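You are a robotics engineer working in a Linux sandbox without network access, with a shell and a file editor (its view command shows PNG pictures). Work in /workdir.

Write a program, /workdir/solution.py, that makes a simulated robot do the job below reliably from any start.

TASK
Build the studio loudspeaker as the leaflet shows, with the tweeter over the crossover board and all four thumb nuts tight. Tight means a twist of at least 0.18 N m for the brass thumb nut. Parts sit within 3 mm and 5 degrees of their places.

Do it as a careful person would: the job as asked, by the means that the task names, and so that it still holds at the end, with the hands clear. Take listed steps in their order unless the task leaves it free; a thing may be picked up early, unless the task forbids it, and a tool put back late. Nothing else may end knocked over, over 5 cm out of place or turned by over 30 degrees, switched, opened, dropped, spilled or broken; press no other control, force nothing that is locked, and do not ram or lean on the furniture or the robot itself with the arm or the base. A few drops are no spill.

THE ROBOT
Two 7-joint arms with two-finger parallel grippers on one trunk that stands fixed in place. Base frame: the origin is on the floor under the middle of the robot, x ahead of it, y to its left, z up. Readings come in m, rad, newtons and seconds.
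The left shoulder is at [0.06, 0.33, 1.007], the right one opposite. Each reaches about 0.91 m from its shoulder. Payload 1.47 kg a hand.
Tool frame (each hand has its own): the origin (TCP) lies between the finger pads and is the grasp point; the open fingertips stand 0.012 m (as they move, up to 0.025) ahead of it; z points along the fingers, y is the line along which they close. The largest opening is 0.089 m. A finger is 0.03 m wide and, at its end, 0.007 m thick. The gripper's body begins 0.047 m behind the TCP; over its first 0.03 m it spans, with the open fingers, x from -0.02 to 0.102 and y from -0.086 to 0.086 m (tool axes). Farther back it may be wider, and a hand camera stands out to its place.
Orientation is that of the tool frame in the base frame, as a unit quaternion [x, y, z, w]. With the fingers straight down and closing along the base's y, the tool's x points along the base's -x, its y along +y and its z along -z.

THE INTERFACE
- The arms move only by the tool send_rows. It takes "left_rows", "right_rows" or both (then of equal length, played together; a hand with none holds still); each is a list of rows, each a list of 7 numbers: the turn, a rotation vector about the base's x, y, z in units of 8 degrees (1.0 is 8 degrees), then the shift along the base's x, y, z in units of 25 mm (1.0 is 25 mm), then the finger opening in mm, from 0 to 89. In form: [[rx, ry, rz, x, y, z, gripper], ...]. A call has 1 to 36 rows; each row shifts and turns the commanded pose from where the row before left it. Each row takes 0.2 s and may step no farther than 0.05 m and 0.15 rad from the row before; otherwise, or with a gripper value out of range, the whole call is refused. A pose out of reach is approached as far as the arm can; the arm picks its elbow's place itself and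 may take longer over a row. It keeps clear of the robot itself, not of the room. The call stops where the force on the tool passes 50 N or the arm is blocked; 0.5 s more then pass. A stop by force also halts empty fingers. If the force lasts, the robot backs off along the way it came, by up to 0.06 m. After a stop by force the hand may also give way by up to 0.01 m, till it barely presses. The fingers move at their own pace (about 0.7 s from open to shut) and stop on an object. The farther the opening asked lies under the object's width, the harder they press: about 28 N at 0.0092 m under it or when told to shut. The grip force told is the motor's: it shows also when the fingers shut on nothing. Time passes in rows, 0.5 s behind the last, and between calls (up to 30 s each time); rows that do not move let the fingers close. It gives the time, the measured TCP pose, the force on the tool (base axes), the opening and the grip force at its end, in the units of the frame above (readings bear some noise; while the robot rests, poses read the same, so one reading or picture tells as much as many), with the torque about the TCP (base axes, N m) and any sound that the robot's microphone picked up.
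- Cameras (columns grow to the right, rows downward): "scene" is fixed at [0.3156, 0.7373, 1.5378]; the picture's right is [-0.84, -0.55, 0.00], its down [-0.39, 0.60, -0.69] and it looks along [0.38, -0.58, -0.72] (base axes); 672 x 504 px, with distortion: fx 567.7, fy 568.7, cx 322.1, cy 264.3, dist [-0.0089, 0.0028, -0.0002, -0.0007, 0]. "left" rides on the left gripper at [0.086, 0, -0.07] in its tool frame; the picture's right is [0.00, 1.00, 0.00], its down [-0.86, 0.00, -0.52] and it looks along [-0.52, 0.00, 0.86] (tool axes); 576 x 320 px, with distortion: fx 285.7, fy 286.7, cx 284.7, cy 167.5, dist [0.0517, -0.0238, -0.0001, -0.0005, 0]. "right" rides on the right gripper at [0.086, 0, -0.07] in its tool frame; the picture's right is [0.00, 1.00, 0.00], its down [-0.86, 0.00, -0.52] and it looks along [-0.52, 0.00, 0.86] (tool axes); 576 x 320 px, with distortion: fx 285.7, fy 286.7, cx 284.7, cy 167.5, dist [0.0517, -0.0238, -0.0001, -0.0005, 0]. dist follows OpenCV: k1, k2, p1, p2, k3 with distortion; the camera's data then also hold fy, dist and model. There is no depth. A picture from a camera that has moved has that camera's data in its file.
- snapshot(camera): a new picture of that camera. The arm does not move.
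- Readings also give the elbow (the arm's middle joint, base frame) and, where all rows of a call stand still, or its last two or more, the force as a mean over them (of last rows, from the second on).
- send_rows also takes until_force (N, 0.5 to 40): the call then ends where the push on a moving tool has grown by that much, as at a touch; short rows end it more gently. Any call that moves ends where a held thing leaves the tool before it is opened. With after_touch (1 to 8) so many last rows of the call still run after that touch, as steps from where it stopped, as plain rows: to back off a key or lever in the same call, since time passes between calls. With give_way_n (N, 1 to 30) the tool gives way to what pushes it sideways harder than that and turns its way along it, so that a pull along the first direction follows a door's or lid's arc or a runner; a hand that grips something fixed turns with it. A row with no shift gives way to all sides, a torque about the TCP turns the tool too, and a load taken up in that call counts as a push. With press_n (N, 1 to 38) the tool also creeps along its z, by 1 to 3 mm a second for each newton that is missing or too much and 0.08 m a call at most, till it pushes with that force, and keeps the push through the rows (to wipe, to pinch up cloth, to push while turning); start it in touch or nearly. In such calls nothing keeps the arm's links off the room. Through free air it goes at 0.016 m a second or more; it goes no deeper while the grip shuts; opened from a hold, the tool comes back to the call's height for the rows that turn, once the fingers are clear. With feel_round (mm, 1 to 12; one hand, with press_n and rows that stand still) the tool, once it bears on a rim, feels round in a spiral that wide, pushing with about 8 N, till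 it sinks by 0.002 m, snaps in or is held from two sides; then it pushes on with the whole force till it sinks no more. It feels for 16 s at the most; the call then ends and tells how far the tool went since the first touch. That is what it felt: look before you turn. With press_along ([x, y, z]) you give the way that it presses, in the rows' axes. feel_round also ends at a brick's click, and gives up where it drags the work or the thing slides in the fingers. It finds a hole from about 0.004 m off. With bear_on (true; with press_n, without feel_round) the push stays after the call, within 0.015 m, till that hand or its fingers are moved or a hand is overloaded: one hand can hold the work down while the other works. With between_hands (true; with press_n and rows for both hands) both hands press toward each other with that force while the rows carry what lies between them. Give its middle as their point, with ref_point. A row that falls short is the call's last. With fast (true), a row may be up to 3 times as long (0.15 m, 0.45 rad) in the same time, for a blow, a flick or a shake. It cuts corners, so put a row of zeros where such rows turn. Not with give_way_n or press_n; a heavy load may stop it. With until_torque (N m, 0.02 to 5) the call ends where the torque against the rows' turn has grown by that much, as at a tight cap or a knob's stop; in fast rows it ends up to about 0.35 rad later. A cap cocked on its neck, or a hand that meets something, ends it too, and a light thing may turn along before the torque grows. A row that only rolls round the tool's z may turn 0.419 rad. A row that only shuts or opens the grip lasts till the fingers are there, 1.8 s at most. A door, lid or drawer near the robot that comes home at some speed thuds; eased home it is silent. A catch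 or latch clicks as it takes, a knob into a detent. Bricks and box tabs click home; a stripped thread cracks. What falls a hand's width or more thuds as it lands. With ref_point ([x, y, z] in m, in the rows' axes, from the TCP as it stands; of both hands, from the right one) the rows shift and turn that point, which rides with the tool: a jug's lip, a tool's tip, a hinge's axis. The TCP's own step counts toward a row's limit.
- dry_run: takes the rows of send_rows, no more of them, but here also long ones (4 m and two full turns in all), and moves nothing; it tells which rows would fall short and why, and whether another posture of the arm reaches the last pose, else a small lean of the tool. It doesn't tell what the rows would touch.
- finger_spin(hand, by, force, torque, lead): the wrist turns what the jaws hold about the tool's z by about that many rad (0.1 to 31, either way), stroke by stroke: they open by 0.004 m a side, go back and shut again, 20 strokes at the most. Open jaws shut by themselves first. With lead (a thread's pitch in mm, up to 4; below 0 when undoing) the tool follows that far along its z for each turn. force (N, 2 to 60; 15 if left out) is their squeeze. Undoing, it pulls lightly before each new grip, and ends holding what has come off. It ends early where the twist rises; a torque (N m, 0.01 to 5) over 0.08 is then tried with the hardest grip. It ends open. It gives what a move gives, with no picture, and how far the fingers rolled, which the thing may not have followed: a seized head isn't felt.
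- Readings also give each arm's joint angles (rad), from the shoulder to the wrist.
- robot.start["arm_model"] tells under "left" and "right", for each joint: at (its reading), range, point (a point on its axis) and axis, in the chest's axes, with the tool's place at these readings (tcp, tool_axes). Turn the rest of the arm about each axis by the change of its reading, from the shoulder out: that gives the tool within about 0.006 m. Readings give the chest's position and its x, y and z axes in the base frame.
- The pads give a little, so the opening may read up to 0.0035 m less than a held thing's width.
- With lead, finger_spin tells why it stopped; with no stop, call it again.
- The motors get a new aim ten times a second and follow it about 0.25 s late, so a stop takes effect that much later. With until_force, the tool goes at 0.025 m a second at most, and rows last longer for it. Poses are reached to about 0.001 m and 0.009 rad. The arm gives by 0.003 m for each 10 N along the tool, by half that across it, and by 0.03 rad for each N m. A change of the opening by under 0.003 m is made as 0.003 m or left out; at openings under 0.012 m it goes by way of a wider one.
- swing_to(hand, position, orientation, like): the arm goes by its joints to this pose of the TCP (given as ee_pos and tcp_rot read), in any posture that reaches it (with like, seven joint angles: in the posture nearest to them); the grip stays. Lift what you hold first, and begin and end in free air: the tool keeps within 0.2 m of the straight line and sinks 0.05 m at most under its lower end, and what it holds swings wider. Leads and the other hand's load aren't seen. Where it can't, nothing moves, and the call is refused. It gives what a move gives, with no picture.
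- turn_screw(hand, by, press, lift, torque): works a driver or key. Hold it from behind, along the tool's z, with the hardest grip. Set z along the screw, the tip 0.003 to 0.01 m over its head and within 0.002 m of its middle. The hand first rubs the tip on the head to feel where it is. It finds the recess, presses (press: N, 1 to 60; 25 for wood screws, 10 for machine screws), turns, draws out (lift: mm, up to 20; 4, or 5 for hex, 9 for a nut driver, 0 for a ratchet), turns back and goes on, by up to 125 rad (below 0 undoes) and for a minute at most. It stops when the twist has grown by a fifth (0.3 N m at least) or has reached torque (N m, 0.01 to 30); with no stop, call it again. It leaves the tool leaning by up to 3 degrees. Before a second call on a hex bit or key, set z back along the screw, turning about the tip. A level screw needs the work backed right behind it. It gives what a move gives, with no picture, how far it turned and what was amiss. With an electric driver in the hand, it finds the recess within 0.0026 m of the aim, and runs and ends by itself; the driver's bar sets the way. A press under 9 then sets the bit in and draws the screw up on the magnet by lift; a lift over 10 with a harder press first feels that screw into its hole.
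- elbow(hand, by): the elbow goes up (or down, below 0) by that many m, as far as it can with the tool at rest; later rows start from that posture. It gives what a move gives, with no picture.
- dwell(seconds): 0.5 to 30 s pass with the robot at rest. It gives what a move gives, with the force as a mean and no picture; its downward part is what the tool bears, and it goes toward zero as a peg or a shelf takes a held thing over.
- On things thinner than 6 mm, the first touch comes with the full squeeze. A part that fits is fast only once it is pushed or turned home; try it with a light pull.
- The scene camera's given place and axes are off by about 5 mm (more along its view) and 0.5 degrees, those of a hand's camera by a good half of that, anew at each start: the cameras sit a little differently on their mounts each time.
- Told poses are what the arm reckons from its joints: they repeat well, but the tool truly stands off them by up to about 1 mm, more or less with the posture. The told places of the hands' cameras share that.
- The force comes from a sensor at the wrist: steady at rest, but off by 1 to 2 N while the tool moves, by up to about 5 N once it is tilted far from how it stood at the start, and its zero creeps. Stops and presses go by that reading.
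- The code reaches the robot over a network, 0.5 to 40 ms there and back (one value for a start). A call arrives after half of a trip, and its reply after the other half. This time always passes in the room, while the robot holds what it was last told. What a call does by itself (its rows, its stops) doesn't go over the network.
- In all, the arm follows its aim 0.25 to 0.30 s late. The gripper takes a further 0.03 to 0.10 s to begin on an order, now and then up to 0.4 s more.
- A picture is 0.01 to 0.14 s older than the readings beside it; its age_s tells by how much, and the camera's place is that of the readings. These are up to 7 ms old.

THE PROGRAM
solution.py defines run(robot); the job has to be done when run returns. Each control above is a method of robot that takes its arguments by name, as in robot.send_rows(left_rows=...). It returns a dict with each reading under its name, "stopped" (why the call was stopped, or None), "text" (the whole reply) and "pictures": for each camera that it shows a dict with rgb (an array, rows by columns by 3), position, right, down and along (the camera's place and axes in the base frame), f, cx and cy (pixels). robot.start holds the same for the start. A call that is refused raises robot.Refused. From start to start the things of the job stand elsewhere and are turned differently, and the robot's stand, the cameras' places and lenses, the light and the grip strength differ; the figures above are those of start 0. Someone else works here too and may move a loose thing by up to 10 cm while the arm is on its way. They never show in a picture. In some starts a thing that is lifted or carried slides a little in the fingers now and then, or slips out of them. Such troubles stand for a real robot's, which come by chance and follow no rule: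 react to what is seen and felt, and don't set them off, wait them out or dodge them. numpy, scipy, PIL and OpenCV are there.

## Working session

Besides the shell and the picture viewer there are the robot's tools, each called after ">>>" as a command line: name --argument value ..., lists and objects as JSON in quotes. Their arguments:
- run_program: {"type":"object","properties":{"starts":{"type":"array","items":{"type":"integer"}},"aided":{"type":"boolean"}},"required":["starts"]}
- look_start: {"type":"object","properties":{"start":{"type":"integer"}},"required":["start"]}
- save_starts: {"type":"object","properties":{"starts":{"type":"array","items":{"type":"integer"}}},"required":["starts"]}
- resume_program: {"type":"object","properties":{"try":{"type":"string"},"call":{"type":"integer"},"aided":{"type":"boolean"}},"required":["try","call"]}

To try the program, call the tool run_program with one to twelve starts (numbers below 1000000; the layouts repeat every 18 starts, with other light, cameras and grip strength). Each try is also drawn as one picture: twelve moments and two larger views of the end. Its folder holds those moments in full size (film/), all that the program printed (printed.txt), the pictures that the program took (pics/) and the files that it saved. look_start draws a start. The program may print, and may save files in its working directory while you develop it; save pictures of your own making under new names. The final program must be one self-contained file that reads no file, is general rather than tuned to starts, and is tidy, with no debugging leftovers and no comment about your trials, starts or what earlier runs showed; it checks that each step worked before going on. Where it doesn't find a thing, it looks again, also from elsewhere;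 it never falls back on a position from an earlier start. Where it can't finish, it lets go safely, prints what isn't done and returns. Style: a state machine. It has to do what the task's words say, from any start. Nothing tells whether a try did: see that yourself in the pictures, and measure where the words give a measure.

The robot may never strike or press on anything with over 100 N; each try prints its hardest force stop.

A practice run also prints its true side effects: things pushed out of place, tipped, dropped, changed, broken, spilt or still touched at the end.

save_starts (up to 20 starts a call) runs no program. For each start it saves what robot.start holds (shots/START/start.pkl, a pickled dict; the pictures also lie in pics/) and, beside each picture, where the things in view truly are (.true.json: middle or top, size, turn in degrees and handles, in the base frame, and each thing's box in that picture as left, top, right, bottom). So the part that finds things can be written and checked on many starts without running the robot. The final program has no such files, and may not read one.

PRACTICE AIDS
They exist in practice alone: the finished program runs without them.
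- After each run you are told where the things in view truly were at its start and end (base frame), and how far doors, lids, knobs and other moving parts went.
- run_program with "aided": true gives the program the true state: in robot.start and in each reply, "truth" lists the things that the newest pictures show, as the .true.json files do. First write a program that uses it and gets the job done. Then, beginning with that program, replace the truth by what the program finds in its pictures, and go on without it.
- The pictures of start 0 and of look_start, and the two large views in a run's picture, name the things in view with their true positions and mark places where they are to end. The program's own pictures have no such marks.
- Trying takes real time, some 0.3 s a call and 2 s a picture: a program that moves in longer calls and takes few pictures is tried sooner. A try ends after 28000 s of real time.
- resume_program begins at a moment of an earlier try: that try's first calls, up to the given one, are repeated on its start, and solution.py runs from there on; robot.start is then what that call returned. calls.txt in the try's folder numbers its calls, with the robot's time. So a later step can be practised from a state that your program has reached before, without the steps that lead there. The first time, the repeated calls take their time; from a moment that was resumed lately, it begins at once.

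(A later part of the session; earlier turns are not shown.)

```bash
cd /workdir; cat src/60_job.py
```

```text
# ------------------------------------------------------------- the state machine

class State(Enum):
    SURVEY = auto()
    SEARCH = auto()
    CHOOSE = auto()
    TAKE = auto()
    SLIDE = auto()
    SET_DOWN = auto()
    NUDGE = auto()
    FIT = auto()
    PRESS = auto()
    CHECK = auto()
    RUN_DOWN = auto()
    TIGHTEN = auto()
    RECOVER = auto()
    FINISH = auto()
    DONE = auto()


LOOK_DOWN = attitude(0, CAMERA_TILT, 0)
OVERVIEWS = ((0.105, 0.10), (-0.08, 0.12), (-0.08, 0.36), (0.09, 0.36))    # ahead of the board's middle, and aside
GOOD_FIT = 0.55
# How far a thing may be off what is known of it: three shifts and three turns.
ON_THE_BOARD = np.array([0.01, 0.01, 0.6 * MM, FIXED, FIXED, 0.1])
JUST_LIFTED = np.array([0.4 * MM, 0.5 * MM, 0.15 * MM, 0.002, 0.004, 0.01])
HELD_STILL = np.array([0.05 * MM, 0.1 * MM, 0.05 * MM, FIXED, FIXED, FIXED])
SLID_IN_THE_FINGERS = np.array([3 * MM, 0.3 * MM, 4 * MM, 0.005, 0.08, 0.01])
ON_ITS_STUD = np.array([2 * MM, 2 * MM, 4 * MM, FIXED, FIXED, FIXED])

SQUEEZE = 0.012              # how far under a thing's width the fingers are sent
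RUN_DOWN_GAP = 0.8 * MM      # a nut is left this loose until all four are on, or the face plate would tilt
NEARLY_DOWN = 2.2 * MM
TWISTS = (0.26, 0.23, 0.21)  # N m; the lower ones where the fingers slip before the first is reached
CROSSWISE = (0, 3, 1, 2)
MOST_TROUBLES, MOST_STEPS = 16, 400


class Assembly:
    def __init__(self, robot):
        self.robot = robot
        self.hands = [Hand(robot, "left"), Hand(robot, "right")]
        self.hand = self.hands[0]        # the one that is at work
        self.bench = Bench()
        self.move = None
        self.overviews = []
        self.steps = 0
        self.searches = 0
        self.troubles = 0
        self.tightenings = 0
        self.tight_in_a_row = 0
        self.state = State.SURVEY

    def run(self):
        steps = {State.SURVEY: self.survey, State.SEARCH: self.search, State.CHOOSE: self.choose,
                 State.TAKE: self.take, State.SLIDE: self.slide, State.SET_DOWN: self.set_down,
                 State.NUDGE: self.nudge, State.FIT: self.fit, State.PRESS: self.press, State.CHECK: self.check,
                 State.RUN_DOWN: self.run_down, State.TIGHTEN: self.tighten,
                 State.RECOVER: self.recover, State.FINISH: self.finish}
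        while self.state is not State.DONE:
            checkpoint(self)  #D
            self.steps += 1
            try:
                self.state = steps[self.state]()
            except (Trouble, self.robot.Refused, ValueError) as trouble:
                if isinstance(trouble, ValueError): say(__import__("traceback").format_exc()[-900:])  #D
                print(f"{self.state.name.lower()}: {trouble}")
                self.troubles += 1
                if self.state is State.FINISH:
                    self.state = State.DONE
                else:
                    self.state = State.RECOVER if self.troubles < MOST_TROUBLES + 4 else State.FINISH

    # -- states

    def survey(self):
        """Finds the kit, and learns from the two plates how each camera sits on its hand."""
        bench, pictures, self.overviews = self.bench, [], []
        for hand in self.hands:
            hand.straighten()
            for y in np.array([0.08, 0.27, 0.43]) + 0.02 * self.troubles:
                hand.go(Pose(np.array([0.58 + 0.02 * self.troubles, y * hand.sign, hand.drawn_in.p[2]]), LOOK_DOWN))
                pictures.append(hand.picture())
        overhead = Overhead(pictures, (0.68, 0), (0.27, 0.68))
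        height = min(np.arange(0.62, 0.88, 0.01), key=lambda z: overhead.disagreement("board", z))
        plates = [bench.part(kind) for kind in (BAFFLE, FACE_PLATE)]
        for plate in plates:
            plate.pose = first(guess for _, guess in overhead.candidates(plate.kind, height))
        if not all(plate.pose for plate in plates):
            raise Trouble("the plates are not in sight")
        plates.sort(key=lambda plate: -plate.pose.p[1])
        for hand, plate in zip(self.hands, plates):
            self.overviews += self.calibrate(hand, plate, [picture for picture in pictures if picture.hand is hand])
        height = np.mean([plate.pose.p[2] for plate in plates]) - PLATE_RISER
        guesses = [Pose.flat(*plate.pose.p[:2], height, wrap(plate.pose.yaw, np.pi)) @ place(-80, -275 * hand.sign, 0)
                   for hand, plate in zip(self.hands, plates)]
        fit = max((fit_edges(KIT_BOARD, guess, pictures, screens=bench.screens()) for guess in guesses),
                  key=lambda fit: fit.quality)
        trace("board", fit.pose.p, fit.pose.yaw, fit.quality)  #D
        if fit.quality < 0.6 * GOOD_FIT:
            raise Trouble("the kit board is not in sight")
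        bench.board.pose = fit.pose
        search_bench(bench, self.overviews)
        return State.SEARCH

    def search(self):
        """Looks closely where a missing part is suspected, or else over the bench from two more places."""
        bench = self.bench
        if not bench.missing:
            self.overviews, self.searches = [], 0
            return State.CHOOSE
        suspected = [part for part in bench.missing if part.look_at is not None]
        if suspected and bench.cabinet not in bench.missing:
            self.look_around(suspected[0])
            return State.SEARCH
        if self.searches == 2 * len(OVERVIEWS):
            return State.FINISH
        ahead, aside = OVERVIEWS[self.searches % len(OVERVIEWS)] + 0.04 * np.array([1, -1]) * (self.searches >= len(OVERVIEWS))
        self.searches += 1
        for hand in self.hands:
            self.travel(hand, hand.nearest(Pose(bench.board.pose.apply((ahead, aside * hand.sign, 0.26)), LOOK_DOWN)))
            self.overviews.append(hand.picture())
        search_bench(bench, self.overviews)
        return State.SEARCH

    def choose(self):
        """Decides on the next move: making room first, then the leaflet's steps in their order."""
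        bench, self.move = self.bench, None
        if self.troubles > MOST_TROUBLES or self.steps > MOST_STEPS:
            return State.FINISH
        if bench.missing:
            return State.SEARCH
        if any(part.gap > NEARLY_DOWN for part in bench.parts):
            return State.RUN_DOWN
        if not bench.loose:
            return State.FINISH if self.all_tight or self.tightenings >= 32 else State.TIGHTEN
        part = bench.due[0]
        if part.kind in PLATES and part.presses < 3 and bench.seat_taken(part.kind, part.pose, loosely=True):
            return State.PRESS
        self.move = plan_next(bench, self.hands)
        if not self.move:
            return State.NUDGE
        trace(describe(self.move))  #D
        return State.TAKE

    def take(self):
        """Looks at the thing again from above and from close by, then grips it."""
        bench, move = self.bench, self.move
        hand, thing, kind = move.hand, move.thing, move.thing.kind
        if abs(hand.joints[2]) > MOST_TWIST:
            trace("  twisted", np.array(hand.readings["joint angles"]))  #D
            self.travel(hand, hand.drawn_in)
            hand.straighten()
        if move.seat and kind in PLATES:
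            self.travel(hand, lifted(bench, move, move.target))
            self.look_at_work([hand.picture()])
        self.travel(hand, lifted(bench, move, thing.pose))
        pictures = [hand.picture()]
        if not self.look_again(thing, pictures):
            return State.CHOOSE
        hand.opening_aim = move.grip.width + move.grip.play
        up, clearance = approach(move)
        hand.play([hand.aim] * 2)
        hand.go(*hand.downward((thing.pose @ move.grasp).shifted(clearance * up)), speed=0.025)
        pictures.append(hand.picture())
        if not self.look_again(thing, pictures):
            return State.CHOOSE
        tool = thing.pose @ move.grasp
        hand.settle(tool.shifted(clearance * up), 0.7 * MM)
        if hand.lower(clearance, 5, up) > 3 * MM:
            raise Trouble(f"the fingers met something on their way to the {kind.name}")
        across = hand.pose.R[:, 1]
        move.grasp = thing.pose.shifted(across * ((hand.pose.p - tool.p) @ across)).inverse() @ hand.pose
        hand.set_opening(move.grip.width - SQUEEZE)
        trace("  grip", hand.opening, hand.readings["grip_force"], hand.force, (hand.pose.p - tool.p) / MM, np.array(hand.readings["joint angles"][:3]))  #D
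        if not self.holds():
            raise Trouble(f"the fingers did not close on the {kind.name}")
        if move.route:
            return State.SLIDE
        move.held, thing.failed, thing.doubts = True, (), 0
        hand.go(hand.aim.raised(0.012), speed=0.006)
        return State.FIT if move.seat else State.SET_DOWN

    def slide(self):
        """Draws the cabinet over the board by its near wall."""
        move, hand, cabinet = self.move, self.hand, self.bench.cabinet
        start = hand.aim
        stopped = hand.move(*(start.shifted(pose.p - move.route[0].p) for pose in move.route[1:]),
                            speed=0.005, until_force=20)
        trace("  slid", stopped, hand.force)  #D
        end = hand.pose @ move.grasp.inverse()
        self.bench.put_cabinet(Pose.flat(*end.p[:2], cabinet.pose.p[2], end.yaw))
        cabinet.relays += 1
        self.let_go(0.02)
        self.look_again(cabinet, [hand.picture()])
        if stopped:
            raise Trouble("the cabinet met something on its way")
        return State.CHOOSE

    def set_down(self):
        """Puts the held thing on the board."""
        move, hand, thing = self.move, self.hand, self.move.thing
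        margin = 0.010 if move.grip in thing.kind.grips else 0.022
        self.carry((move.target @ move.grasp).raised(margin + 0.005))
        self.look_at_load(JUST_LIFTED)
        hand.go(*hand.downward((move.target @ move.grasp).raised(margin)), speed=0.015)
        left = hand.lower(1.4 * margin, 2.5)
        trace("  set down", left, hand.force)  #D
        thing.pose = move.target
        thing.relays += 1
        self.let_go(move.grip.play)
        self.look_again(thing, [hand.picture()])
        return State.CHOOSE

    def nudge(self):
        """No grip can be had: the fingertips push the part that holds things up to where it has more room."""
        bench, self.troubles = self.bench, self.troubles + 2
        part = (bench.fallen_in + bench.due)[0]
        plan = part.kind not in PLATES and plan_nudge(bench, self.hands, part)
        trace("NUDGE", part.kind.name, part.middle, plan and plan[2])  #D
        for doubtful in bench.loose:
            if doubtful is part or doubtful.pose.tilt > 5 * DEG:
                doubtful.lose(doubtful.middle)
        if not plan:
            raise Trouble(f"there is no way to get at the {part.kind.name}")
        hand, tool, shift = plan
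        self.touch(hand, tool)
        hand.move(hand.aim.shifted(shift), speed=0.003, until_force=5)
        hand.move(hand.aim.shifted(-0.005 * unit(shift)))
        self.withdraw()
        return State.CHOOSE

    def fit(self):
        """Lines the held part up with its place and lowers it home; it is let go only there."""
        move, thing = self.move, self.move.thing
        for _ in range(3):
            self.carry(lifted(self.bench, move, move.target))
            self.line_up()
            if self.insert():
                self.bench.seat(thing, move.seat)
                self.let_go(RELEASE_PLAY)
                return State.CHOOSE if thing.kind is NUT else State.CHECK
        raise Trouble(f"the {thing.kind.name} does not go into its place")

    def press(self):
        """A plate hangs on its studs: the fingertips press lightly on its high side and ease it round."""
        bench, plate = self.bench, self.bench.due[0]
        plate.presses += 1
        spot = max(plate.pose.apply(PRESS_SPOTS + UP * plate.kind.height), key=lambda point: point[2])
        hand = self.nearer_hand(spot)
        self.touch(hand, Pose(spot + UP * (tip_ahead(NEARLY_SHUT) - 0.012), attitude(bearing(spot - hand.shoulder))))
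        hand.feel_down()
        self.withdraw()
        bench.seat(plate, plate.kind.seat)
        return State.CHECK

    def check(self):
        """Looks from all sides whether the newest part sits in its place."""
        bench, thing = self.bench, [part for part in self.bench.parts if part.seat][-1]
        seat, top = thing.seat, thing.pose.apply(UP * thing.kind.height)
        pictures = self.pictures_of(self.hand, top, 3, 0.17)
        if thing.kind not in PLATES:
            self.look_at_work(pictures)
        fit = fit_edges(thing.kind, thing.pose, pictures, IN_ITS_SEAT, screens=bench.screens(thing))
        trace("  check", round(fit.quality, 2), fit.count, (thing.pose.inverse() @ fit.pose).p / MM, turn_vector((thing.pose.inverse() @ fit.pose).R) / DEG)  #D
        for picture in pictures: shown(picture, thing.kind, fit.pose, bench.screens(thing))  #D
        thing.seat = None
        if fit.quality > GOOD_FIT and bench.seat_taken(thing.kind, fit.pose):
            bench.seat(thing, seat)
        else:
            print(f"check: the {thing.kind.name} does not seem to sit in its place")
            thing.lose(top)
        return State.CHOOSE

    def run_down(self):
        """Spins a nut that was put on its stud down to just over the face plate."""
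        nut = max(self.bench.parts, key=lambda part: part.gap)
        pose = self.look_at_nut(nut)
        if nut.gap > NEARLY_DOWN:
            self.screw(pose, min(nut.gap, THREAD_LENGTH) - RUN_DOWN_GAP)
        return State.CHOOSE

    def tighten(self):
        """Tightens one nut. They are taken crosswise, round after round, since each can ease the others."""
        seat = NUT_SEATS[CROSSWISE[self.tightenings % 4]]
        nut = next(part for part in self.bench.parts if part.seat is seat)
        in_a_row, self.tight_in_a_row = self.tight_in_a_row, 0
        self.tightenings += 1
        pose = self.look_at_nut(nut)
        if self.screw(pose, max(nut.gap, 0) + 2 * THREAD_PITCH, torque=TWISTS[min(nut.slips, 2)]):
            self.tight_in_a_row = in_a_row + (nut.gap < NEARLY_DOWN)
        else:
            nut.slips += 1
        return State.CHOOSE

    def recover(self):
        """Puts back what the hand still holds, or else frees the hand and has the thing looked for."""
        hand, move = self.hand, self.move
        if not self.bench.board.pose:
            return State.SURVEY if self.troubles < 3 else State.FINISH
        hand.aim = hand.pose
        if move and move.held and self.holds() and move.target is not move.thing.pose:
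            move.seat, move.target = None, move.thing.pose
            return State.SET_DOWN
        self.give_up_move()
        return State.CHOOSE

    def finish(self):
        """Tells what is not done, and takes the hands away."""
        for part in self.bench.loose:
            print(f"not done: the {part.kind.name} is not in its place")
        if not self.all_tight:
            print("not done: the thumb nuts are not all tight")
        if self.bench.board.pose:
            self.give_up_move()
            for hand in self.hands:
                self.travel(hand, hand.parked)
        return State.DONE

    @property
    def all_tight(self):
        return self.tightenings >= 12 and self.tight_in_a_row >= 8

    # -- moving

    def nearer_hand(self, point):
        return max(self.hands, key=lambda hand: hand.spare_reach(Pose(point, attitude(bearing(point - hand.shoulder)))))

    def travel(self, hand, target, opening=WIDE_OPEN):
        """Moves an empty hand over everything to the target, with the other hand out of its way."""
        other = self.hand
        if other.flipped:
            trace("  flipped", np.array(other.joints))  #D
            other.move(*self.over_everything(other, Pose(other.drawn_in.p + (0.13, -0.08 * other.sign, 0.02), other.aim.R)))
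            other.straighten()
        if other is not hand and norm(other.aim.p - other.parked.p) > 0.01:
            other.go(*self.over_everything(other, other.parked))
        self.hand, way = hand, self.over_everything(hand, target)
        if norm(way[0].p - hand.aim.p) > 5 * MM:
            hand.go(way.pop(0))
        hand.opening_aim = opening
        hand.go(*way)

    def touch(self, hand, tool):
        """Brings the nearly shut fingers down to this pose, or until they meet something."""
        self.travel(hand, hand.nearest(tool.at_height(self.bench.safe_height + 0.035)), NEARLY_SHUT)
        hand.go(*hand.downward(tool.raised(0.02)), speed=0.015)
        hand.lower(0.02, 3)

    def carry(self, target):
        way = low_way(self.bench, self.move, target)
        trace("  carry", " ".join(f"{(lowest(self.move, tool @ self.move.grasp.inverse()) - self.bench.board.pose.p[2]) / MM:.0f}" for tool in way[::3]))  #D
        if way[0].p[2] > self.hand.aim.p[2] + 2 * MM:
            self.hand.go(way[0], speed=0.02)
        self.hand.go(*way[1:], target, speed=0.026)

    def depth(self, hand):
        """How far a hand reaches down among the things on the bench."""
        return max(self.bench.safe_height - hand.aim.apply(hand_skin(round(hand.opening_aim, 3)))[:, 2].min(), 0)

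    def over_everything(self, hand, target):
        start = hand.nearest(hand.aim.raised(self.depth(hand))) if self.depth(hand) else hand.aim
        if start.p[2] > target.p[2]:
            return [start, hand.nearest(target.at_height(start.p[2])), target]
        return [start, hand.nearest(start.at_height(min(target.p[2], start.p[2] + 0.04))), target]

    def holds(self):
        return abs(self.hand.opening - self.move.grip.width) < 0.6 * SQUEEZE + 2 * MM

    def let_go(self, play):
        self.move.held = False
        self.hand.set_opening(max(self.hand.opening, self.move.grip.width) + play)
        self.withdraw()

    def give_up_move(self):
        """Gives up the move at hand: what is held is lowered onto whatever is under it, and the hand is freed."""
        hand, move = self.hand, self.move
        if move and move.held and self.holds():
            hand.lower(hand.pose.p[2] - self.bench.board.pose.p[2], 3)
        if move and move.held:
            move.thing.lose((hand.pose @ move.grasp.inverse()).apply(move.thing.kind.centre))
        elif move and move.thing.pose and not move.thing.seat:
            move.thing.failed += ((move.thing.pose @ move.grasp).R,)
            move.thing.lose(move.thing.middle)
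        self.move = None
        hand.set_opening(hand.opening + RELEASE_PLAY)
        self.withdraw()

    def withdraw(self):
        hand = self.hand
        if self.depth(hand):
            hand.move(hand.aim.shifted(0.02 * way_out(hand.aim)), speed=0.008)
            hand.go(self.over_everything(hand, hand.aim)[0], speed=0.025)
        hand.set_opening(WIDE_OPEN)

    def line_up(self):
        """Brings the held part to just over its place, by pictures that show them both."""
        move, hand, kind = self.move, self.hand, self.move.thing.kind
        pictures = []
        for _ in range(5):
            pictures.append(self.look_at_load(HELD_STILL if pictures else JUST_LIFTED))
            if kind not in PLATES and len(pictures) <= 2:
                self.look_at_work(pictures)
            seat = self.bench.cabinet.pose @ move.seat
            move.target = min(turned(kind, seat), key=lambda pose: abs(wrap(pose.yaw - move.target.yaw)))
            tool = (move.target @ move.grasp).raised(kind.entry + 5 * MM)
            miss, twist = tool.p - hand.pose.p, turn_vector(tool.R @ hand.pose.R.T)
            trace("  align", miss / MM, twist / DEG)  #D
            if abs(miss[2]) < 2 * MM and norm(miss[:2]) < 0.5 * MM and norm(twist) < 0.6 * DEG:
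                return
            hand.go(*hand.downward(tool), speed=0.015)
            hand.settle(tool, 0.3 * MM)

    def insert(self):
        """Lowers the held part, feeling for the way in if it meets a rim. Returns whether it went home."""
        move, hand = self.move, self.hand
        deepest, deep_enough = (move.target @ move.grasp).p[2] + MM * np.array(move.thing.kind.let_go)
        hand.lower(hand.pose.p[2] - deepest, 4)
        trace("  short by", (hand.pose.p[2] - (move.target @ move.grasp).p[2]) / MM, hand.force, (hand.pose.p - (move.target @ move.grasp).p)[:2] / MM)  #D
        if hand.pose.p[2] > deep_enough:
            hand.feel_down()
            trace("  felt; short by", (hand.pose.p[2] - (move.target @ move.grasp).p[2]) / MM, hand.force, (hand.pose.p - (move.target @ move.grasp).p)[:2] / MM)  #D
        if not self.holds():
            raise Trouble(f"the {move.thing.kind.name} has slipped out")
        return hand.pose.p[2] < deep_enough

    def screw(self, pose, travel, **limit):
        """Screws the nut at `pose` down by `travel` at most. Returns whether the twist rose to the limit."""
        hand, angle = self.hand, 2 * np.pi * travel / THREAD_PITCH
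        grip = nut_grip(hand, pose)
        hand.opening_aim = NUT.grips[0].width + 0.014
        hand.play([hand.aim] * 2)
        hand.settle(grip.raised(0.014), 0.4 * MM)
        if hand.lower(0.014, 5) > 3 * MM:
            raise Trouble("the fingers met something on their way to a nut")
        for _ in range(3):
            reply = hand.spin(min(angle, 31), lead=THREAD_PITCH / MM, **limit)
            trace("  spun", reply["fingers rolled"], reply["strokes"], limit, hand.readings["wrist_torque"], (hand.pose.p - grip.p) / MM, reply["t"])  #D
            angle -= reply["fingers rolled"]
            if reply["stopped"] or angle < 0.5:
                break
        hand.go(hand.aim.raised(0.025), speed=0.01)
        hand.unwind()
        return "torque asked" in (reply["stopped"] or "")

    # -- looking

    def calibrate(self, hand, plate, pictures):
        """Solves for the error of a camera's mount together with a plate's pose. Returns the pictures used."""
        free = [0.02, 0.02, 0.02, FIXED, FIXED, 0.3]
        plate.pose = fit_edges(plate.kind, plate.pose, pictures, free, spans=(9, 7, 5, 3)).pose
        for heading, lean, back, up in ((-90, 0, 0.025, 0.13), (0, 28, 0, 0.12), (0, 0, 0.025, 0.11), (90, 0, 0.025, 0.13)):
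            view = Pose(plate.pose.p + (-back, 0, up), attitude(heading * DEG * hand.sign, lean * DEG, 0))
            hand.go(hand.nearest(view))
            pictures.append(hand.picture())
        hand.go(hand.aim.at_height(hand.parked.p[2] - 0.06).shifted((-0.06, 0, 0)), hand.parked)
        fit = fit_edges(plate.kind, plate.pose, pictures, [*free[:3], 0.004, 0.004, 0.3],
                        spans=(12, 9, 7, 5, 3, 2, 2), calibrate=True)
        trace("calibrated", fit.quality, fit.pose.p, hand.mount_error / MM)  #D
        if fit.quality < GOOD_FIT:
            raise Trouble(f"the {plate.kind.name} is not where it seemed to be")
        plate.pose = plate.rails = Pose.flat(*fit.pose.p, fit.pose.yaw)
        return pictures

    def pictures_of(self, hand, point, count, distance):
        pictures = []
        for tool in viewpoints(self.bench, hand, point, count, distance):
            self.travel(hand, tool)
            pictures.append(hand.picture())
        return pictures

    def look_around(self, part):
        """Looks from all sides for a part near where it is suspected, and again from closer by if that leaves doubt."""
        bench, kind = self.bench, part.kind
        point, part.look_at = part.look_at, None
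        for distance, reach, enough in ((0.21, 0.17, SURE), (0.15, 0.05, LIKELY * 0.85 ** part.doubts)):
            point = np.r_[point[:2], bench.top(point) + 0.015]
            pictures = self.pictures_of(self.nearer_hand(point), point, 4, distance + kind.radius)
            note_drop(part, point, pictures)  #D
            sighting = pictures and Finder(bench, part, pictures).find(point, [reach + kind.radius] * 2, may_lean=True)
            if not sighting:
                return
            trace("  found", sighting.how, round(sighting.confidence, 2), sighting.pose.p, round(sighting.pose.tilt / DEG))  #D
            for picture in pictures[:1]: shown(picture, kind, sighting.pose, bench.screens(part))  #D
            point, aimed_at = sighting.pose.apply(kind.centre), point
            if sighting.confidence > enough and norm((point - aimed_at)[:2]) < 0.06:
                break
        else:
            part.doubts += 1
            return
        part.pose, seat = sighting.pose, part in bench.due and bench.seat_taken(kind, sighting.pose)
        if seat:
            bench.seat(part, seat)
        for other in bench.loose:
            if other is not part and other.pose and norm(other.middle - point) < 0.1 + kind.radius:
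                fit = fit_edges(other.kind, other.pose, pictures, ON_THE_BOARD, screens=bench.screens(other))
                trace("  neighbour", other.kind.name, round(fit.quality, 2), fit.count, (fit.pose.p - other.pose.p) / MM)  #D
                if fit.count > 60 and fit.quality < 0.5 * GOOD_FIT:
                    other.lose(other.middle)

    def look_again(self, thing, pictures):
        """Refines where a thing lies. Returns whether it is still where it was thought to be."""
        bench, old = self.bench, thing.pose
        fit = fit_edges(thing.kind, old, pictures, ON_THE_BOARD, screens=bench.screens(thing), spans=(10, 7, 5, 3, 2))
        trace("  look again", round(fit.quality, 2), round(fit.worst, 2), fit.count, (fit.pose.p - old.p) / MM, round(wrap(fit.pose.yaw - old.yaw) / DEG, 2))  #D
        shown(pictures[-1], thing.kind, fit.pose, bench.screens(thing))  #D
        if min(fit.quality, fit.worst / 0.7) < GOOD_FIT * 0.85 ** thing.doubts:
            thing.doubts += 1
            thing.lose(thing.middle)
            return False
        thing.pose = fit.pose
        if thing is bench.cabinet:
            bench.put_cabinet(fit.pose)
        return norm(fit.pose.p - old.p) < 6 * MM

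    def look_at_load(self, freedom):
        """Takes a picture and measures in it how the held thing sits in the fingers."""
        move, kind, picture = self.move, self.move.thing.kind, self.hand.picture()
        if not self.holds():
            raise Trouble(f"the {kind.name} has slipped out")
        tool, screens = picture.tool, self.bench.screens(move.thing)
        expected = tool @ move.grasp.inverse()
        fit = fit_edges(kind, expected, [picture], freedom, tool.R, screens, spans=(5, 3, 2, 2))
        slid = max((fit_edges(kind, expected.raised(-drop), [picture], SLID_IN_THE_FINGERS, tool.R, screens, (10, 7, 5, 3, 2, 2))
                    for drop in (0, 3 * MM, 7 * MM)), key=lambda fit: fit.quality)
        far = norm(fit.pose.apply(kind.middle) - expected.apply(kind.middle)) > 1.8 * MM
        for f in (fit, slid): trace("  load", round(f.quality, 2), f.count, tool.R.T @ (f.pose.apply(kind.middle) - expected.apply(kind.middle)) / MM, tool.R.T @ turn_vector(f.pose.R @ expected.R.T) / DEG)  #D
        if slid.quality > max(fit.quality + (0 if far else 0.2), GOOD_FIT):
            fit = slid
            trace("  SLID")  #D
        shown(picture, kind, fit.pose, screens)  #D
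        if fit.quality > GOOD_FIT:
            move.grasp = fit.pose.inverse() @ tool
        picture.load = [(tool @ move.grasp.inverse(), kind.solids)]
        return picture

    def look_at_work(self, pictures):
        """Measures where the cabinet stands, by the uppermost edges of what is built."""
        bench, top = self.bench, self.bench.uppermost
        screens = bench.screens(top, *(part for part in bench.loose if self.move and part is self.move.thing))
        fit = fit_edges(top.kind, top.pose, pictures, ON_THE_BOARD, screens=screens, spans=(10, 7, 5, 3, 2))
        trace("  work", round(fit.quality, 2), fit.count, (fit.pose.p - top.pose.p) / MM, round(wrap(fit.pose.yaw - top.pose.yaw) / DEG, 2))  #D
        shown(pictures[-1], top.kind, fit.pose, screens)  #D
        if fit.count > 40 and fit.quality > GOOD_FIT:
            bench.put_cabinet(fit.pose @ top.pose.inverse() @ bench.cabinet.pose)
        elif fit.count > 100 and fit.quality < 0.6 * GOOD_FIT:
            bench.cabinet.lose(top.pose.p)
            raise Trouble("the cabinet is not where it was")

    def look_at_nut(self, nut):
        """Measures from two sides how high a nut stands on its stud. Returns its pose, with a hand over it."""
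        bench, pictures = self.bench, []
        hand = self.nearer_hand(nut.middle)
        over = nut_grip(hand, nut.pose).at_height(bench.safe_height + 0.022)
        inward = np.sign(wrap(bearing(bench.cabinet.pose.p - over.p) - bearing(over.p - hand.shoulder)))
        for aside in (-100 * DEG * inward, 0):
            self.travel(hand, Pose(over.p, turn(aside * UP) @ over.R), 0.06)
            pictures.append(hand.picture())
        self.look_at_work(pictures)
        fit = max((fit_edges(NUT, nut.pose.raised(gap), pictures, ON_ITS_STUD, screens=bench.screens(nut, bench.cabinet))
                   for gap in (0, 3 * MM, 6 * MM, 12 * MM)), key=lambda fit: fit.quality)
        trace("  nut", round(fit.quality, 2), round(fit.worst, 2), fit.count, (fit.pose.p - nut.pose.p) / MM)  #D
        for picture in pictures: shown(picture, NUT, fit.pose)  #D
        if fit.quality < 0.7 * GOOD_FIT or norm((fit.pose.p - nut.pose.p)[:2]) > 4 * MM:
            nut.lose(nut.middle)
            raise Trouble("a nut is not on its stud")
        nut.gap = fit.pose.p[2] - nut.pose.p[2]
        return fit.pose


def run(robot):
    Assembly(robot).run()
```

```bash
cd /workdir; cat src/50_plan.py
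```

```text
# ------------------------------------------------------------------ planning

HEADINGS = np.arange(0, 360, 15) * DEG
LEANS = np.array([0, 8, -8, 16, -16, 24, -24, 28, 32, -32, 36, 40, 48, 58]) * DEG     # the extremes are a right angle apart
LEAST_ROOM, GOOD_ROOM = 1.5 * MM, 5 * MM
MOST_EASE = GOOD_ROOM + 0.15 * ENOUGH_ROOM
RELEASE_PLAY, OVER_THE_FLOOR = 7 * MM, 2.5 * MM
MOST_RELAYS = 8


@dataclass
class Move:
    """One hand takes a thing and brings it somewhere."""
    hand: Hand
    thing: Thing
    grip: Grip
    grasp: Pose                  # the tool in the thing's frame
    lean: float
    ease: float = 0.0
    target: Pose = None
    seat: Pose = None            # set if the target is a place in the cabinet
    route: tuple = ()            # the poses that the cabinet is slid through
    held: bool = False

    @property
    def slant(self):
        """The thing's tilt when the fingers point straight down."""
        return np.arccos(np.clip(-self.grasp.R[2, 2], -1, 1))


def under_pad(lean):
    """How far the corners of a leaning finger reach below the middle of its pad."""
    return max(PAD_DEPTH * np.cos(lean) + 10 * MM * abs(np.sin(lean)), FINGER_HALF_WIDTH * MM * abs(np.sin(lean)))


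def grasps(bench, thing, grip, lean):
    """Tool poses in the thing's frame, with the fingers closing about level and leaning by `lean`."""
    axes = thing.pose @ grip.pose
    any_heading = HEADINGS if abs(axes.R[2, 2]) > np.cos(8 * DEG) else bearing(axes.R[2]) + LENGTHWAYS
    for heading in grip.headings or any_heading:
        across = axes.R @ level(heading + np.pi / 2)
        facing = bearing(across) - np.pi / 2
        R = turn(np.arcsin(np.clip(across[2], -1, 1)) * level(facing)) @ attitude(facing, lean, facing)
        slant = np.arccos(np.clip(-R[:, 2] @ axes.R[:, 2], -1, 1))
        rise = max(under_pad(slant) - grip.ledge, 0)
        if abs(across[2]) < 0.6 and rise < 6.5 * MM and (slant < np.pi / 2 or np.isinf(grip.ledge)):
            pad = axes.p + rise * axes.R[:, 2]
            if lean > 20 * DEG and bench.floor(pad - 0.025 * level(facing)) > bench.floor(pad):
                pad += 7 * MM * R[:, 0]      # the fingers pass over the board's edge
            pad[2] = max(pad[2], bench.floor(pad) + OVER_THE_FLOOR + under_pad(lean))
            grasp = thing.pose.inverse() @ Pose(pad - (tip_ahead(grip.width) - PAD_DEPTH) * R[:, 2], R)
            corners = grasp.apply([(x, 0, tip_ahead(grip.width)) for x in (-10 * MM, 10 * MM)])
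            if thing.kind not in PLATES or corners[:, 2].max() < thing.kind.height - 2.5 * MM:
                yield grasp      # in a round hole a finger bears on both its corners


def pinches(thing):
    """Makeshift grips from above, for a part that lies so that none of its own can be had."""
    skin, centre = thing.pose.apply(thing.kind.skin), thing.pose.apply(thing.kind.centre)
    lengthways = bearing(min(thing.pose.R.T[:2], key=lambda axis: abs(axis[2])))
    for heading, along in product(lengthways + HEADINGS[:12], np.arange(-3, 4) * thing.kind.radius / 4):
        axes = Pose.flat(*(centre + along * level(heading)), heading)
        x, y, z = axes.local(skin).T
        for depth in (9 * MM, 18 * MM):
            tips = z[np.abs(x) < 7 * MM].max(initial=-1) - depth
            between = y[(z > tips) & (np.abs(x) < FINGER_HALF_WIDTH * MM + 0.6 * (z - tips))]
            on_pads = y[(z > tips + 3 * MM) & (np.abs(x) < 7 * MM)]
            if on_pads.size and max(np.ptp(between) - 4 * MM, 0.013) < np.ptp(on_pads) < 0.075:
                pose = thing.pose.inverse() @ axes @ Pose.flat(0, (between.max() + between.min()) / 2, tips + PAD_DEPTH)
                yield Grip(np.ptp(between), pose, tuple(LENGTHWAYS), play=0.009, drawback=0.1 * abs(along) - 0.3 * depth)


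def approach(move):
    """From which way, and from how far, the fingers come in so that they pass on both sides of what they take."""
    thing, tool = move.thing, move.thing.pose @ move.grasp
    up = thing.pose.R[:, 2] if thing.kind in PLATES else way_out(tool)
    rims = CABINET.solids[1].rims()[:, :3] if thing.kind is CABINET else thing.kind.rims
    return up, (thing.pose.apply(rims) @ up).max() + 0.012 - (tool.apply(hand_skin(move.grip.width)) @ up).min()


def nut_grip(hand, pose):
    """The tool's pose for turning a nut, with the wrist in the middle of its range."""
    return Pose(pose.apply(NUT.middle) + UP * (tip_ahead(NUT.grips[0].width) - PAD_DEPTH),
                attitude(bearing(pose.p - hand.shoulder)))


def lowest(move, pose):
    """The height of the lowest point of the fingers and the held thing, with that at `pose`."""
    return min((pose @ move.grasp).apply(hand_skin(move.grip.width))[:, 2].min(), pose.apply(move.thing.kind.rims)[:, 2].min())


def lifted(bench, move, pose):
    """The tool's pose over `pose` at which the thing and the fingers pass over everything."""
    return (pose @ move.grasp).raised(max(bench.safe_height - lowest(move, pose), 0.02))


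def detour(bench, move, start, end):
    """The tool's pose halfway, such that the held thing passes little over other things, least of all near the edge."""
    hand, held = move.hand, move.grasp.inverse()
    direct = hand.path(start, end, 0.005, 0.03)
    halfway, steps = direct[(len(direct) - 1) // 2], np.arange(-8, 9) * 0.025 * (move.thing.kind not in PLATES)
    shifts = np.array(list(product(steps, steps, [0.0])))
    shares = np.linspace(0, 1, 20)[:, None, None]
    turning, costs = (halfway @ held).p + shifts, 0.1 * norm(shifts)
    for tip in ((start @ held).p, (end @ held).p):
        points = tip + shares * (turning - tip)
        free = inland = -KIT_BOARD.solids[0].side_distance(bench.board.pose.local(points))
        for pose, solids in bench.screens(move.thing):
            free = np.min([free, *(solid.side_distance(pose.local(points)) for solid in solids)], 0)
        harm = np.clip(1 - free / 0.03, 0, 3) * np.clip(9 - inland / 0.025, 3, 6)
        costs += norm(turning - tip) * (1 + harm).mean(0)
    options = (halfway.shifted(shift) for shift in shifts[np.argsort(costs)[:40]])
    return next((tool for tool in options if hand.spare_reach(tool.at_height(bench.safe_height + 0.04)) > 0.01), halfway)


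def low_way(bench, move, target):
    """Tool poses that carry the held thing to the target no higher than what lies on the way demands."""
    hand, start, end = move.hand, move.hand.aim, target.at_height(move.hand.aim.p[2])
    halfway = detour(bench, move, start, end)
    way = hand.path(start, halfway, 0.015, 0.1) + hand.path(halfway, end, 0.015, 0.1)
    way, needed = [start, *map(hand.nearest, way[:-1]), way[-1]], []
    for tool in way:
        points, radii = hand.hull(tool, move.grip.width)
        load = (tool @ move.grasp.inverse()).apply(move.thing.kind.rims)
        needed.append(tool.p[2] + bench.rise_needed(np.vstack([points, load]), np.r_[radii, 0 * load[:, 0]], move.thing))
    needed[0], needed[-1] = max(needed[0], start.p[2]), max(needed[-1], target.p[2])
    hill = np.minimum(np.maximum.accumulate(needed), np.maximum.accumulate(needed[::-1])[::-1])
    rows_apart = np.abs(np.arange(len(way))[:, None] - np.arange(len(way)))
    heights = (hill - 0.018 * np.maximum(rows_apart - 1, 0)).max(1)
    return [tool.at_height(z) for tool, z in zip(way, heights)]


def viewpoints(bench, hand, point, count, distance):
    """Tool poses, over everything, from which the hand's camera sees a point from sides as different as may be."""
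    options = []
    for heading, lean in product(HEADINGS[::2], (0, CAMERA_TILT, 50 * DEG)):
        R = attitude(heading, lean, bearing(point - hand.shoulder))
        sight, tool = R @ (-np.sin(CAMERA_TILT), 0, np.cos(CAMERA_TILT)), Pose(point - R @ CAMERA_MOUNT, R)
        if sight[2] < -0.72:
            too_low = bench.safe_height - tool.apply(hand_skin(WIDE_OPEN))[:, 2].min()
            tool = tool.shifted(-sight * max(too_low / -sight[2], distance))
            in_sight = unhidden(tool.apply(CAMERA_MOUNT), point[None], [bench.cabinet.body()])[0]
            if in_sight and hand.spare_reach(tool) > 0 and bench.board.pose.local(tool.p)[0] < 0.17:
                options.append((sight, tool))
    chosen = sorted(options, key=lambda option: option[0][2])[:1]
    while 0 < len(chosen) < min(count, len(options)):
        chosen.append(max(options, key=lambda option: min(norm(option[0] - sight) for sight, _ in chosen)))
    return sorted((tool for _, tool in chosen), key=hand.roll)


def room_at(bench, move, pose, play):
    """The least of the arm's spare reach and the hand's clearance, holding the thing at this pose."""
    hand, tool = move.hand, pose @ move.grasp
    reach = hand.spare_reach(tool)
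    if reach > -LAST_STRETCH:
        reach = min(reach, hand.spare_reach(lifted(bench, move, pose)))
    reach = LEAST_ROOM + 0.4 * (reach + LAST_STRETCH)
    if reach < LEAST_ROOM:
        return reach
    if move.grip.headings and (move.thing is bench.cabinet or move.seat and pose is not move.thing.pose):
        return min(reach, ENOUGH_ROOM)      # these have but one grip, and it suits their places
    room = min(reach, bench.room(*hand.hull(tool, move.grip.width + play), move.thing))
    if room > LEAST_ROOM and move.thing.kind in OBLONG and not move.seat and pose is not move.thing.pose:
        outline = pose.raised(6 * MM).apply(move.thing.kind.rims)
        return min(room, bench.room(outline, np.full(len(outline), 3 * MM), move.thing))
    return room


def ease_at(bench, move, pose, play):
    """How well a hold at this pose suits: roomy, upright, with the wrist unwound and the thing in the camera's view."""
    room, tool = room_at(bench, move, pose, play), pose @ move.grasp
    if room < LEAST_ROOM:
        return -np.inf
    eye, points = (bench.cabinet.pose.local(p) for p in (tool.raised(0.03).apply(CAMERA_MOUNT), pose.p[None]))
    enter, leave = CABINET_BULK.crossing(eye, points, 5 * MM)
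    hidden = enter[0] < min(leave[0], 1) and not bench.cabinet.covers(pose.p)
    return (min(room, GOOD_ROOM) + 0.15 * room - 7 * MM * norm(split_attitude(tool.R)[1])
            - 0.5 * MM * move.hand.roll(tool) ** 2 - 2.5 * MM * hidden)


def pick_ups(bench, hands, thing, grips, leans):
    """The ways to take a thing, the easiest first."""
    found = []
    for grip, lean, hand in product(grips, leans, hands):
        moves = [Move(hand, thing, grip, grasp, lean) for grasp in grasps(bench, thing, grip, lean)]
        for move in moves:
            failures = sum(norm(turn_vector(R.T @ thing.pose.R @ move.grasp.R)) < 20 * DEG for R in thing.failed)
            move.ease = ease_at(bench, move, thing.pose, grip.play) - grip.drawback - 4 * MM * failures
        moves = sorted((move for move in moves if move.ease > -np.inf), key=lambda move: -move.ease)
        found += moves if thing.kind.symmetry or thing.pose.tilt > 8 * DEG else moves[:1]
    return sorted(found, key=lambda move: -move.ease)


def can_pick(hands, bench, thing, room):
    return any(room_at(bench, Move(hand, thing, grip, grasp, lean), thing.pose, grip.play) > room
               for lean, grip, hand in product(LEANS, thing.kind.grips, hands) for grasp in grasps(bench, thing, grip, lean))


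def best_move(bench, picks, targets):
    """The easiest way to go from one of the pick-ups to one of its targets."""
    best, least = None, -np.inf
    for pick in picks:
        for target in targets(pick) if pick.ease + MOST_EASE > least else ():
            ease = pick.ease + ease_at(bench, pick, target, RELEASE_PLAY)
            if ease > least:
                best, least = replace(pick, target=target, ease=ease), ease
    return best


def plan_fitting(bench, hands, thing):
    """A move straight into the cabinet."""
    most = thing.kind.most_slant * DEG
    leans = LEANS[np.abs(np.abs(LEANS) - thing.pose.tilt) < most]
    picks = [pick for pick in pick_ups(bench, hands, thing, thing.kind.grips[:1], leans) if pick.slant < most]
    moves = (best_move(bench, [replace(pick, seat=seat) for pick in picks],
                       lambda pick: turned(thing.kind, bench.cabinet.pose @ seat)) for seat in bench.seats(thing.kind))
    return first(moves)


def stood_on(move, spot, R):
    pose = move.thing.kind.stood(R).shifted(spot)
    finger = (pose @ move.grasp).apply(hand_skin(move.grip.width))[:, 2].min()
    return pose.raised(np.clip(spot[2] + OVER_THE_FLOOR - finger, 0, 4 * MM))


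def standings(move, spot, tilt):
    """The poses in which the held thing can be stood on a spot at this tilt."""
    kind, across = move.thing.kind, move.grasp.R[:, 1]
    if abs(across[2]) > 0.7:
        ups = [level(bearing(-move.grasp.R[:, 2]))] * (tilt == 90)
    else:
        ups = [np.cos(tilt * DEG) * UP + np.sin(tilt * DEG) * level(bearing(across) + side) for side in CROSSWAYS]
    for up in ups[:2 if tilt % 180 else 1]:
        R = Rotation.align_vectors([UP, (0, 1, 0)], [up, across], [1e6, 1])[0].as_matrix()
        heading, lean = split_attitude(R @ move.grasp.R)
        if LEANS.min() - 4 * DEG < lean @ level(heading - np.pi / 2) < LEANS.max() + 4 * DEG:
            for yaw in HEADINGS:
                yield stood_on(move, spot, turn(yaw * UP) @ R)


def tippings(move, spot, tilt):
    """The poses in which the held thing, to fall upright when let go, is stood on a spot at this tilt at most."""
    R = FINGERS_DOWN @ move.grasp.R.T
    R = turn(max(move.slant - tilt * DEG, 0) * unit(np.cross(R[:, 2], UP))) @ R
    return [stood_on(move, spot, turn(yaw * UP) @ R) for yaw in HEADINGS]


def free_spots(bench, thing, keep_clear=()):
    """Spots on the board with room for a thing, the roomiest and nearest first."""
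    board, size = bench.board.pose, thing.kind.radius
    grid = np.stack(np.meshgrid(np.arange(-0.155, 0.13, 0.015), np.arange(-0.42, 0.43, 0.015), [0.0]), -1).reshape(-1, 3)
    spots = board.apply(grid)
    room = np.minimum(-3 * KIT_BOARD.solids[0].side_distance(grid) - 1.5 * size, 0.06 + size)
    for bodies, slack in ((bench.bodies(thing), 0.35 * size * (thing.kind in OBLONG)), (keep_clear, 0)):
        for pose, solid in ((pose, solid) for pose, solids in bodies for solid in solids):
            room = np.minimum(room, solid.side_distance(pose.local(spots)) - 0.25 * solid.z1 + slack)
    room -= size
    merit = room - 0.05 * norm(spots - thing.middle) - 0.05 * np.abs(spots[:, 1]) - 0.3 * np.maximum(grid[:, 0], 0)
    chosen = []
    for index in np.argsort(-merit):
        if room[index] > 5 * MM and all(norm(spots[index] - spot) > 0.04 for spot in chosen):
            chosen.append(spots[index])
    return chosen[:10]


def plan_relay(bench, hands, thing, keep_clear=(), cabinet_pose=None):
    """A move to a free spot from which a part can go on: upright, or as much nearer to it as one grip allows."""
    if thing.relays >= MOST_RELAYS:
        return None
    picks, second_best = pick_ups(bench, hands, thing, thing.kind.grips, LEANS), None
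    if thing.rails:
        return best_move(bench, picks, lambda pick: [thing.rails])
    for tilt in (tilt for tilt in thing.kind.tilts if tilt < thing.pose.tilt / DEG + 35):
        for spot in free_spots(bench, thing, keep_clear):
            move = best_move(bench, picks, lambda pick: standings(pick, spot, tilt))
            if move and can_go_on(hands, *bench.imagined(thing, move.target, cabinet_pose or bench.cabinet.pose)):
                return move
            if keep_clear or thing in bench.fallen_in or tilt < thing.pose.tilt / DEG - 20:
                second_best = second_best or move
    return second_best


def plan_pinch(bench, hands, thing, keep_clear=()):
    """A move to a free spot with any grip that can be had."""
    if thing.relays >= MOST_RELAYS or thing.rails:
        return None
    picks = (pick_ups(bench, hands, thing, thing.kind.grips, LEANS)
             + pick_ups(bench, hands, thing, pinches(thing), LEANS[np.abs(LEANS) < 33 * DEG]))
    second_best = None
    for tilt, spot in product((0, 45, 92, 105), free_spots(bench, thing, keep_clear)[:5]):
        fit_for_it = [pick for pick in picks if pick.slant < tilt * DEG + LEANS.max()]
        move = best_move(bench, fit_for_it[:16], lambda pick: tippings(pick, spot, tilt))
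        fallen = move and Pose.flat(*spot, move.target.yaw)
        if move and (tilt > 45 or can_go_on(hands, *bench.imagined(thing, fallen, bench.cabinet.pose))):
            return move
        second_best = second_best or (keep_clear or thing in bench.fallen_in) and move
    return second_best or None


def plan_nudge(bench, hands, thing):
    """A hand, its pose with the fingertips beside a hemmed-in part, and the push that gives the part most room."""
    skin, rims = thing.pose.apply(thing.kind.skin), thing.pose.apply(thing.kind.rims)
    around = [(pose, solid) for pose, solids in bench.bodies(thing) for solid in solids
              if pose.p[2] + solid.z1 > rims[:, 2].min() + 6 * MM]

    def crowding(shift):
        inland = -KIT_BOARD.solids[0].side_distance(bench.board.pose.local(rims + shift))
        gaps = np.array([inland - 0.02, *(solid.side_distance(pose.local(rims + shift)) for pose, solid in around)])
        return (np.maximum(1 - gaps / 0.02, 0) ** 2).mean(1).sum()

    def room(hand, tool, shift):
        return min(min(hand.spare_reach(pose), bench.room(*hand.hull(pose, NEARLY_SHUT), thing))
                   for pose in (tool, tool.shifted(shift / 2), tool.shifted(shift)))

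    shifts = [length * level(heading) for length in (0.015, 0.03, 0.06) for heading in HEADINGS]
    for shift in sorted(shifts, key=lambda shift: crowding(shift / 2) + crowding(shift))[:30]:
        axes = Pose.flat(*thing.pose.apply(thing.kind.centre), bearing(shift))
        x, y, z = axes.local(skin).T
        height = max(z[np.abs(y) < 0.01].max() - 0.012, z.min() + 0.005)
        tips = axes.apply((x[(np.abs(y) < 0.016) & (z > height)].min() - 0.019, 0, height))
        attitudes = [attitude(bearing(shift) + heading, lean) for heading in HEADINGS[::6] for lean in (0, 0.3)]
        best = max(((hand, Pose(tips - tip_ahead(NEARLY_SHUT) * R[:, 2], R), shift + 0.007 * unit(shift))
                    for hand in hands for R in attitudes), key=lambda option: room(*option))
        if room(*best) > LEAST_ROOM:
            return best
    return None


def can_go_on(hands, bench, thing):
    if thing.pose.tilt < 8 * DEG:
        return plan_fitting(bench, hands, thing)
    spot = np.r_[thing.middle[:2], bench.floor(thing.middle)]
    tilts = [tilt for tilt in thing.kind.tilts if tilt < thing.pose.tilt / DEG - 20]
    return best_move(bench, pick_ups(bench, hands, thing, thing.kind.grips, LEANS),
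                     lambda pick: (pose for tilt in tilts for pose in standings(pick, spot, tilt)))


def plan_unblocking(bench, hands, thing):
    """Takes a neighbour away from a part that the hands can't get at."""
    keep_clear = [(Pose.flat(*thing.middle), (drum(100, 0, 0),))]
    neighbours = sorted((part for part in bench.movable if part is not thing), key=lambda part: norm(part.middle - thing.middle))
    return first(plan_relay(bench, hands, part, keep_clear) for part in neighbours
                 if norm(part.middle - thing.middle) < 0.09 + part.kind.radius)


def stud_reach(hands, cabinet_pose):
    """The spare reach at the worst of the studs, for the hand that is better placed there."""
    over = [cabinet_pose.apply(seat.p) + 0.055 * UP for seat in NUT_SEATS]
    return min(max(hand.spare_reach(Pose(point, FINGERS_DOWN)) for hand in hands) for point in over)


def sweep(route):
    """The cabinet's poses, closely spaced, along a route."""
    return [Pose(a.p + share * (b.p - a.p), b.R) for a, b in zip(route, route[1:])
            for share in np.linspace(0, 1, 2 + int(norm(b.p - a.p) / 0.015))]


def gap(body, poses):
    """How near the cabinet comes to a body while it passes through these poses."""
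    pose, solids = body
    rim = pose.apply(np.vstack([solid.rims()[::2, :3] for solid in solids]))
    return min(CABINET_BULK.side_distance(at.local(rim)).min() for at in poses)


def plan_slide(bench, hands):
    """Finds where the cabinet should stand, so that every stud and every loose part can be reached.

    Returns the route there and the parts that lie in the way, or None if it stands well as it is.
    """
    start, board = bench.cabinet.pose, bench.board.pose
    fixed = [(board, KIT_BOARD.solids[1:]), *(bench.part(kind).body() for kind in PLATES)]
    outside = [part for part in bench.movable if not bench.cabinet.covers(part.middle)]
    far = [part for part in outside if part.middle[0] > start.p[0]]
    near = [part for part in outside if part not in far]

    def frees_far_parts(pose, room):
        return all(can_pick(hands, *bench.imagined(part, part.pose, pose, when_due=False), room) for part in far)

    if stud_reach(hands, start) > 0 and frees_far_parts(start, LEAST_ROOM):
        return None
    options, here = [], board.local(start.p)
    least_gap = min(5 * MM, *(gap(body, [start]) for body in fixed)) - 1e-6
    for x, y in product(np.arange(-0.095, 0.06, 0.008), np.arange(-0.16, 0.161, 0.008)):
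        end = Pose.flat(*board.apply((x, y, 0))[:2], start.p[2], start.yaw)
        reach = stud_reach(hands, end)
        if reach < 4 * MM or min(gap(body, [end]) for body in fixed) < 5 * MM:
            continue
        for aside in (y, here[1], np.clip(y, -0.035, 0.035)):
            route = [start, *(Pose(np.r_[board.apply((u, aside, 0))[:2], start.p[2]], start.R) for u in (here[0], x)), end]
            poses = sweep(route)
            if min(gap(body, poses) for body in fixed) > least_gap:
                in_way = [part for part in near if gap(part.body(), poses) < 6 * MM or gap(part.body(), [end]) < 18 * MM]
                options.append((0.03 * len(in_way) + 0.3 * norm(end.p - start.p) - min(reach, 0.02), route, in_way))
                break
    options.sort(key=lambda option: option[0])
    tried = []
    for _, route, in_way in options:
        if all(norm(route[-1].p - place) > 0.015 for place in tried):
            if frees_far_parts(route[-1], 3 * MM):
                break
            tried.append(route[-1].p)
    else:
        if not options or stud_reach(hands, start) > 0:
            return None
        _, route, in_way = options[0]
    close = [part for part in near if part not in in_way and part.relays < 2 and gap(part.body(), route[-1:]) < 0.06]
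    return route, in_way + [part for part in close if not can_go_on(hands, *bench.imagined(part, part.pose, route[-1]))]


def plan_room(bench, hands):
    """The next move toward bringing the cabinet to where it should stand."""
    slide = not bench.part(BAFFLE).seat and bench.cabinet.relays < 3 and plan_slide(bench, hands)
    if not slide:
        return None
    route, in_way = slide
    if not in_way:
        picks = pick_ups(bench, hands, bench.cabinet, CABINET.grips, [0])
        return best_move(bench, [replace(pick, route=route) for pick in picks], lambda pick: route[-1:])
    keep_clear = [(pose, (CABINET_BULK,)) for pose in sweep(route)]
    goes_in_first = any(part.kind in (BLOCK, CROSSOVER) for part in in_way)
    return (goes_in_first and plan_fitting(bench, hands, bench.due[0])
            or first(plan_relay(bench, hands, part, keep_clear, route[-1]) for part in in_way)
            or first(plan_unblocking(bench, hands, part) or plan_pinch(bench, hands, part, keep_clear) for part in in_way))


def plan_next(bench, hands):
    """The next move: the leaflet's steps in their order, with room made for them where it lacks."""
    cabinet, due, fallen_in = bench.cabinet, bench.due, bench.fallen_in
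    out_of_reach = (part for part in bench.movable if part.middle[0] > cabinet.pose.p[0] + 0.07
                    and not can_go_on(hands, *bench.imagined(part, part.pose, cabinet.pose)))
    fittings = filter(None, (plan_fitting(bench, hands, part) for part in due))
    rescue = first(part in due and plan_fitting(bench, hands, part) or plan_relay(bench, hands, part)
                   or plan_pinch(bench, hands, part) for part in fallen_in)
    if rescue or fallen_in and due[0].kind in PLATES:
        return rescue
    resorts = (plan_unblocking, plan_pinch)[::-1 if due[0].pose.tilt > 8 * DEG else 1]
    return (plan_room(bench, hands)
            or first(plan_relay(bench, hands, part) for part in out_of_reach)
            or max(fittings, key=lambda move: move.ease, default=None)
            or first(plan(bench, hands, part) for plan in (plan_relay, *resorts) for part in due))
```

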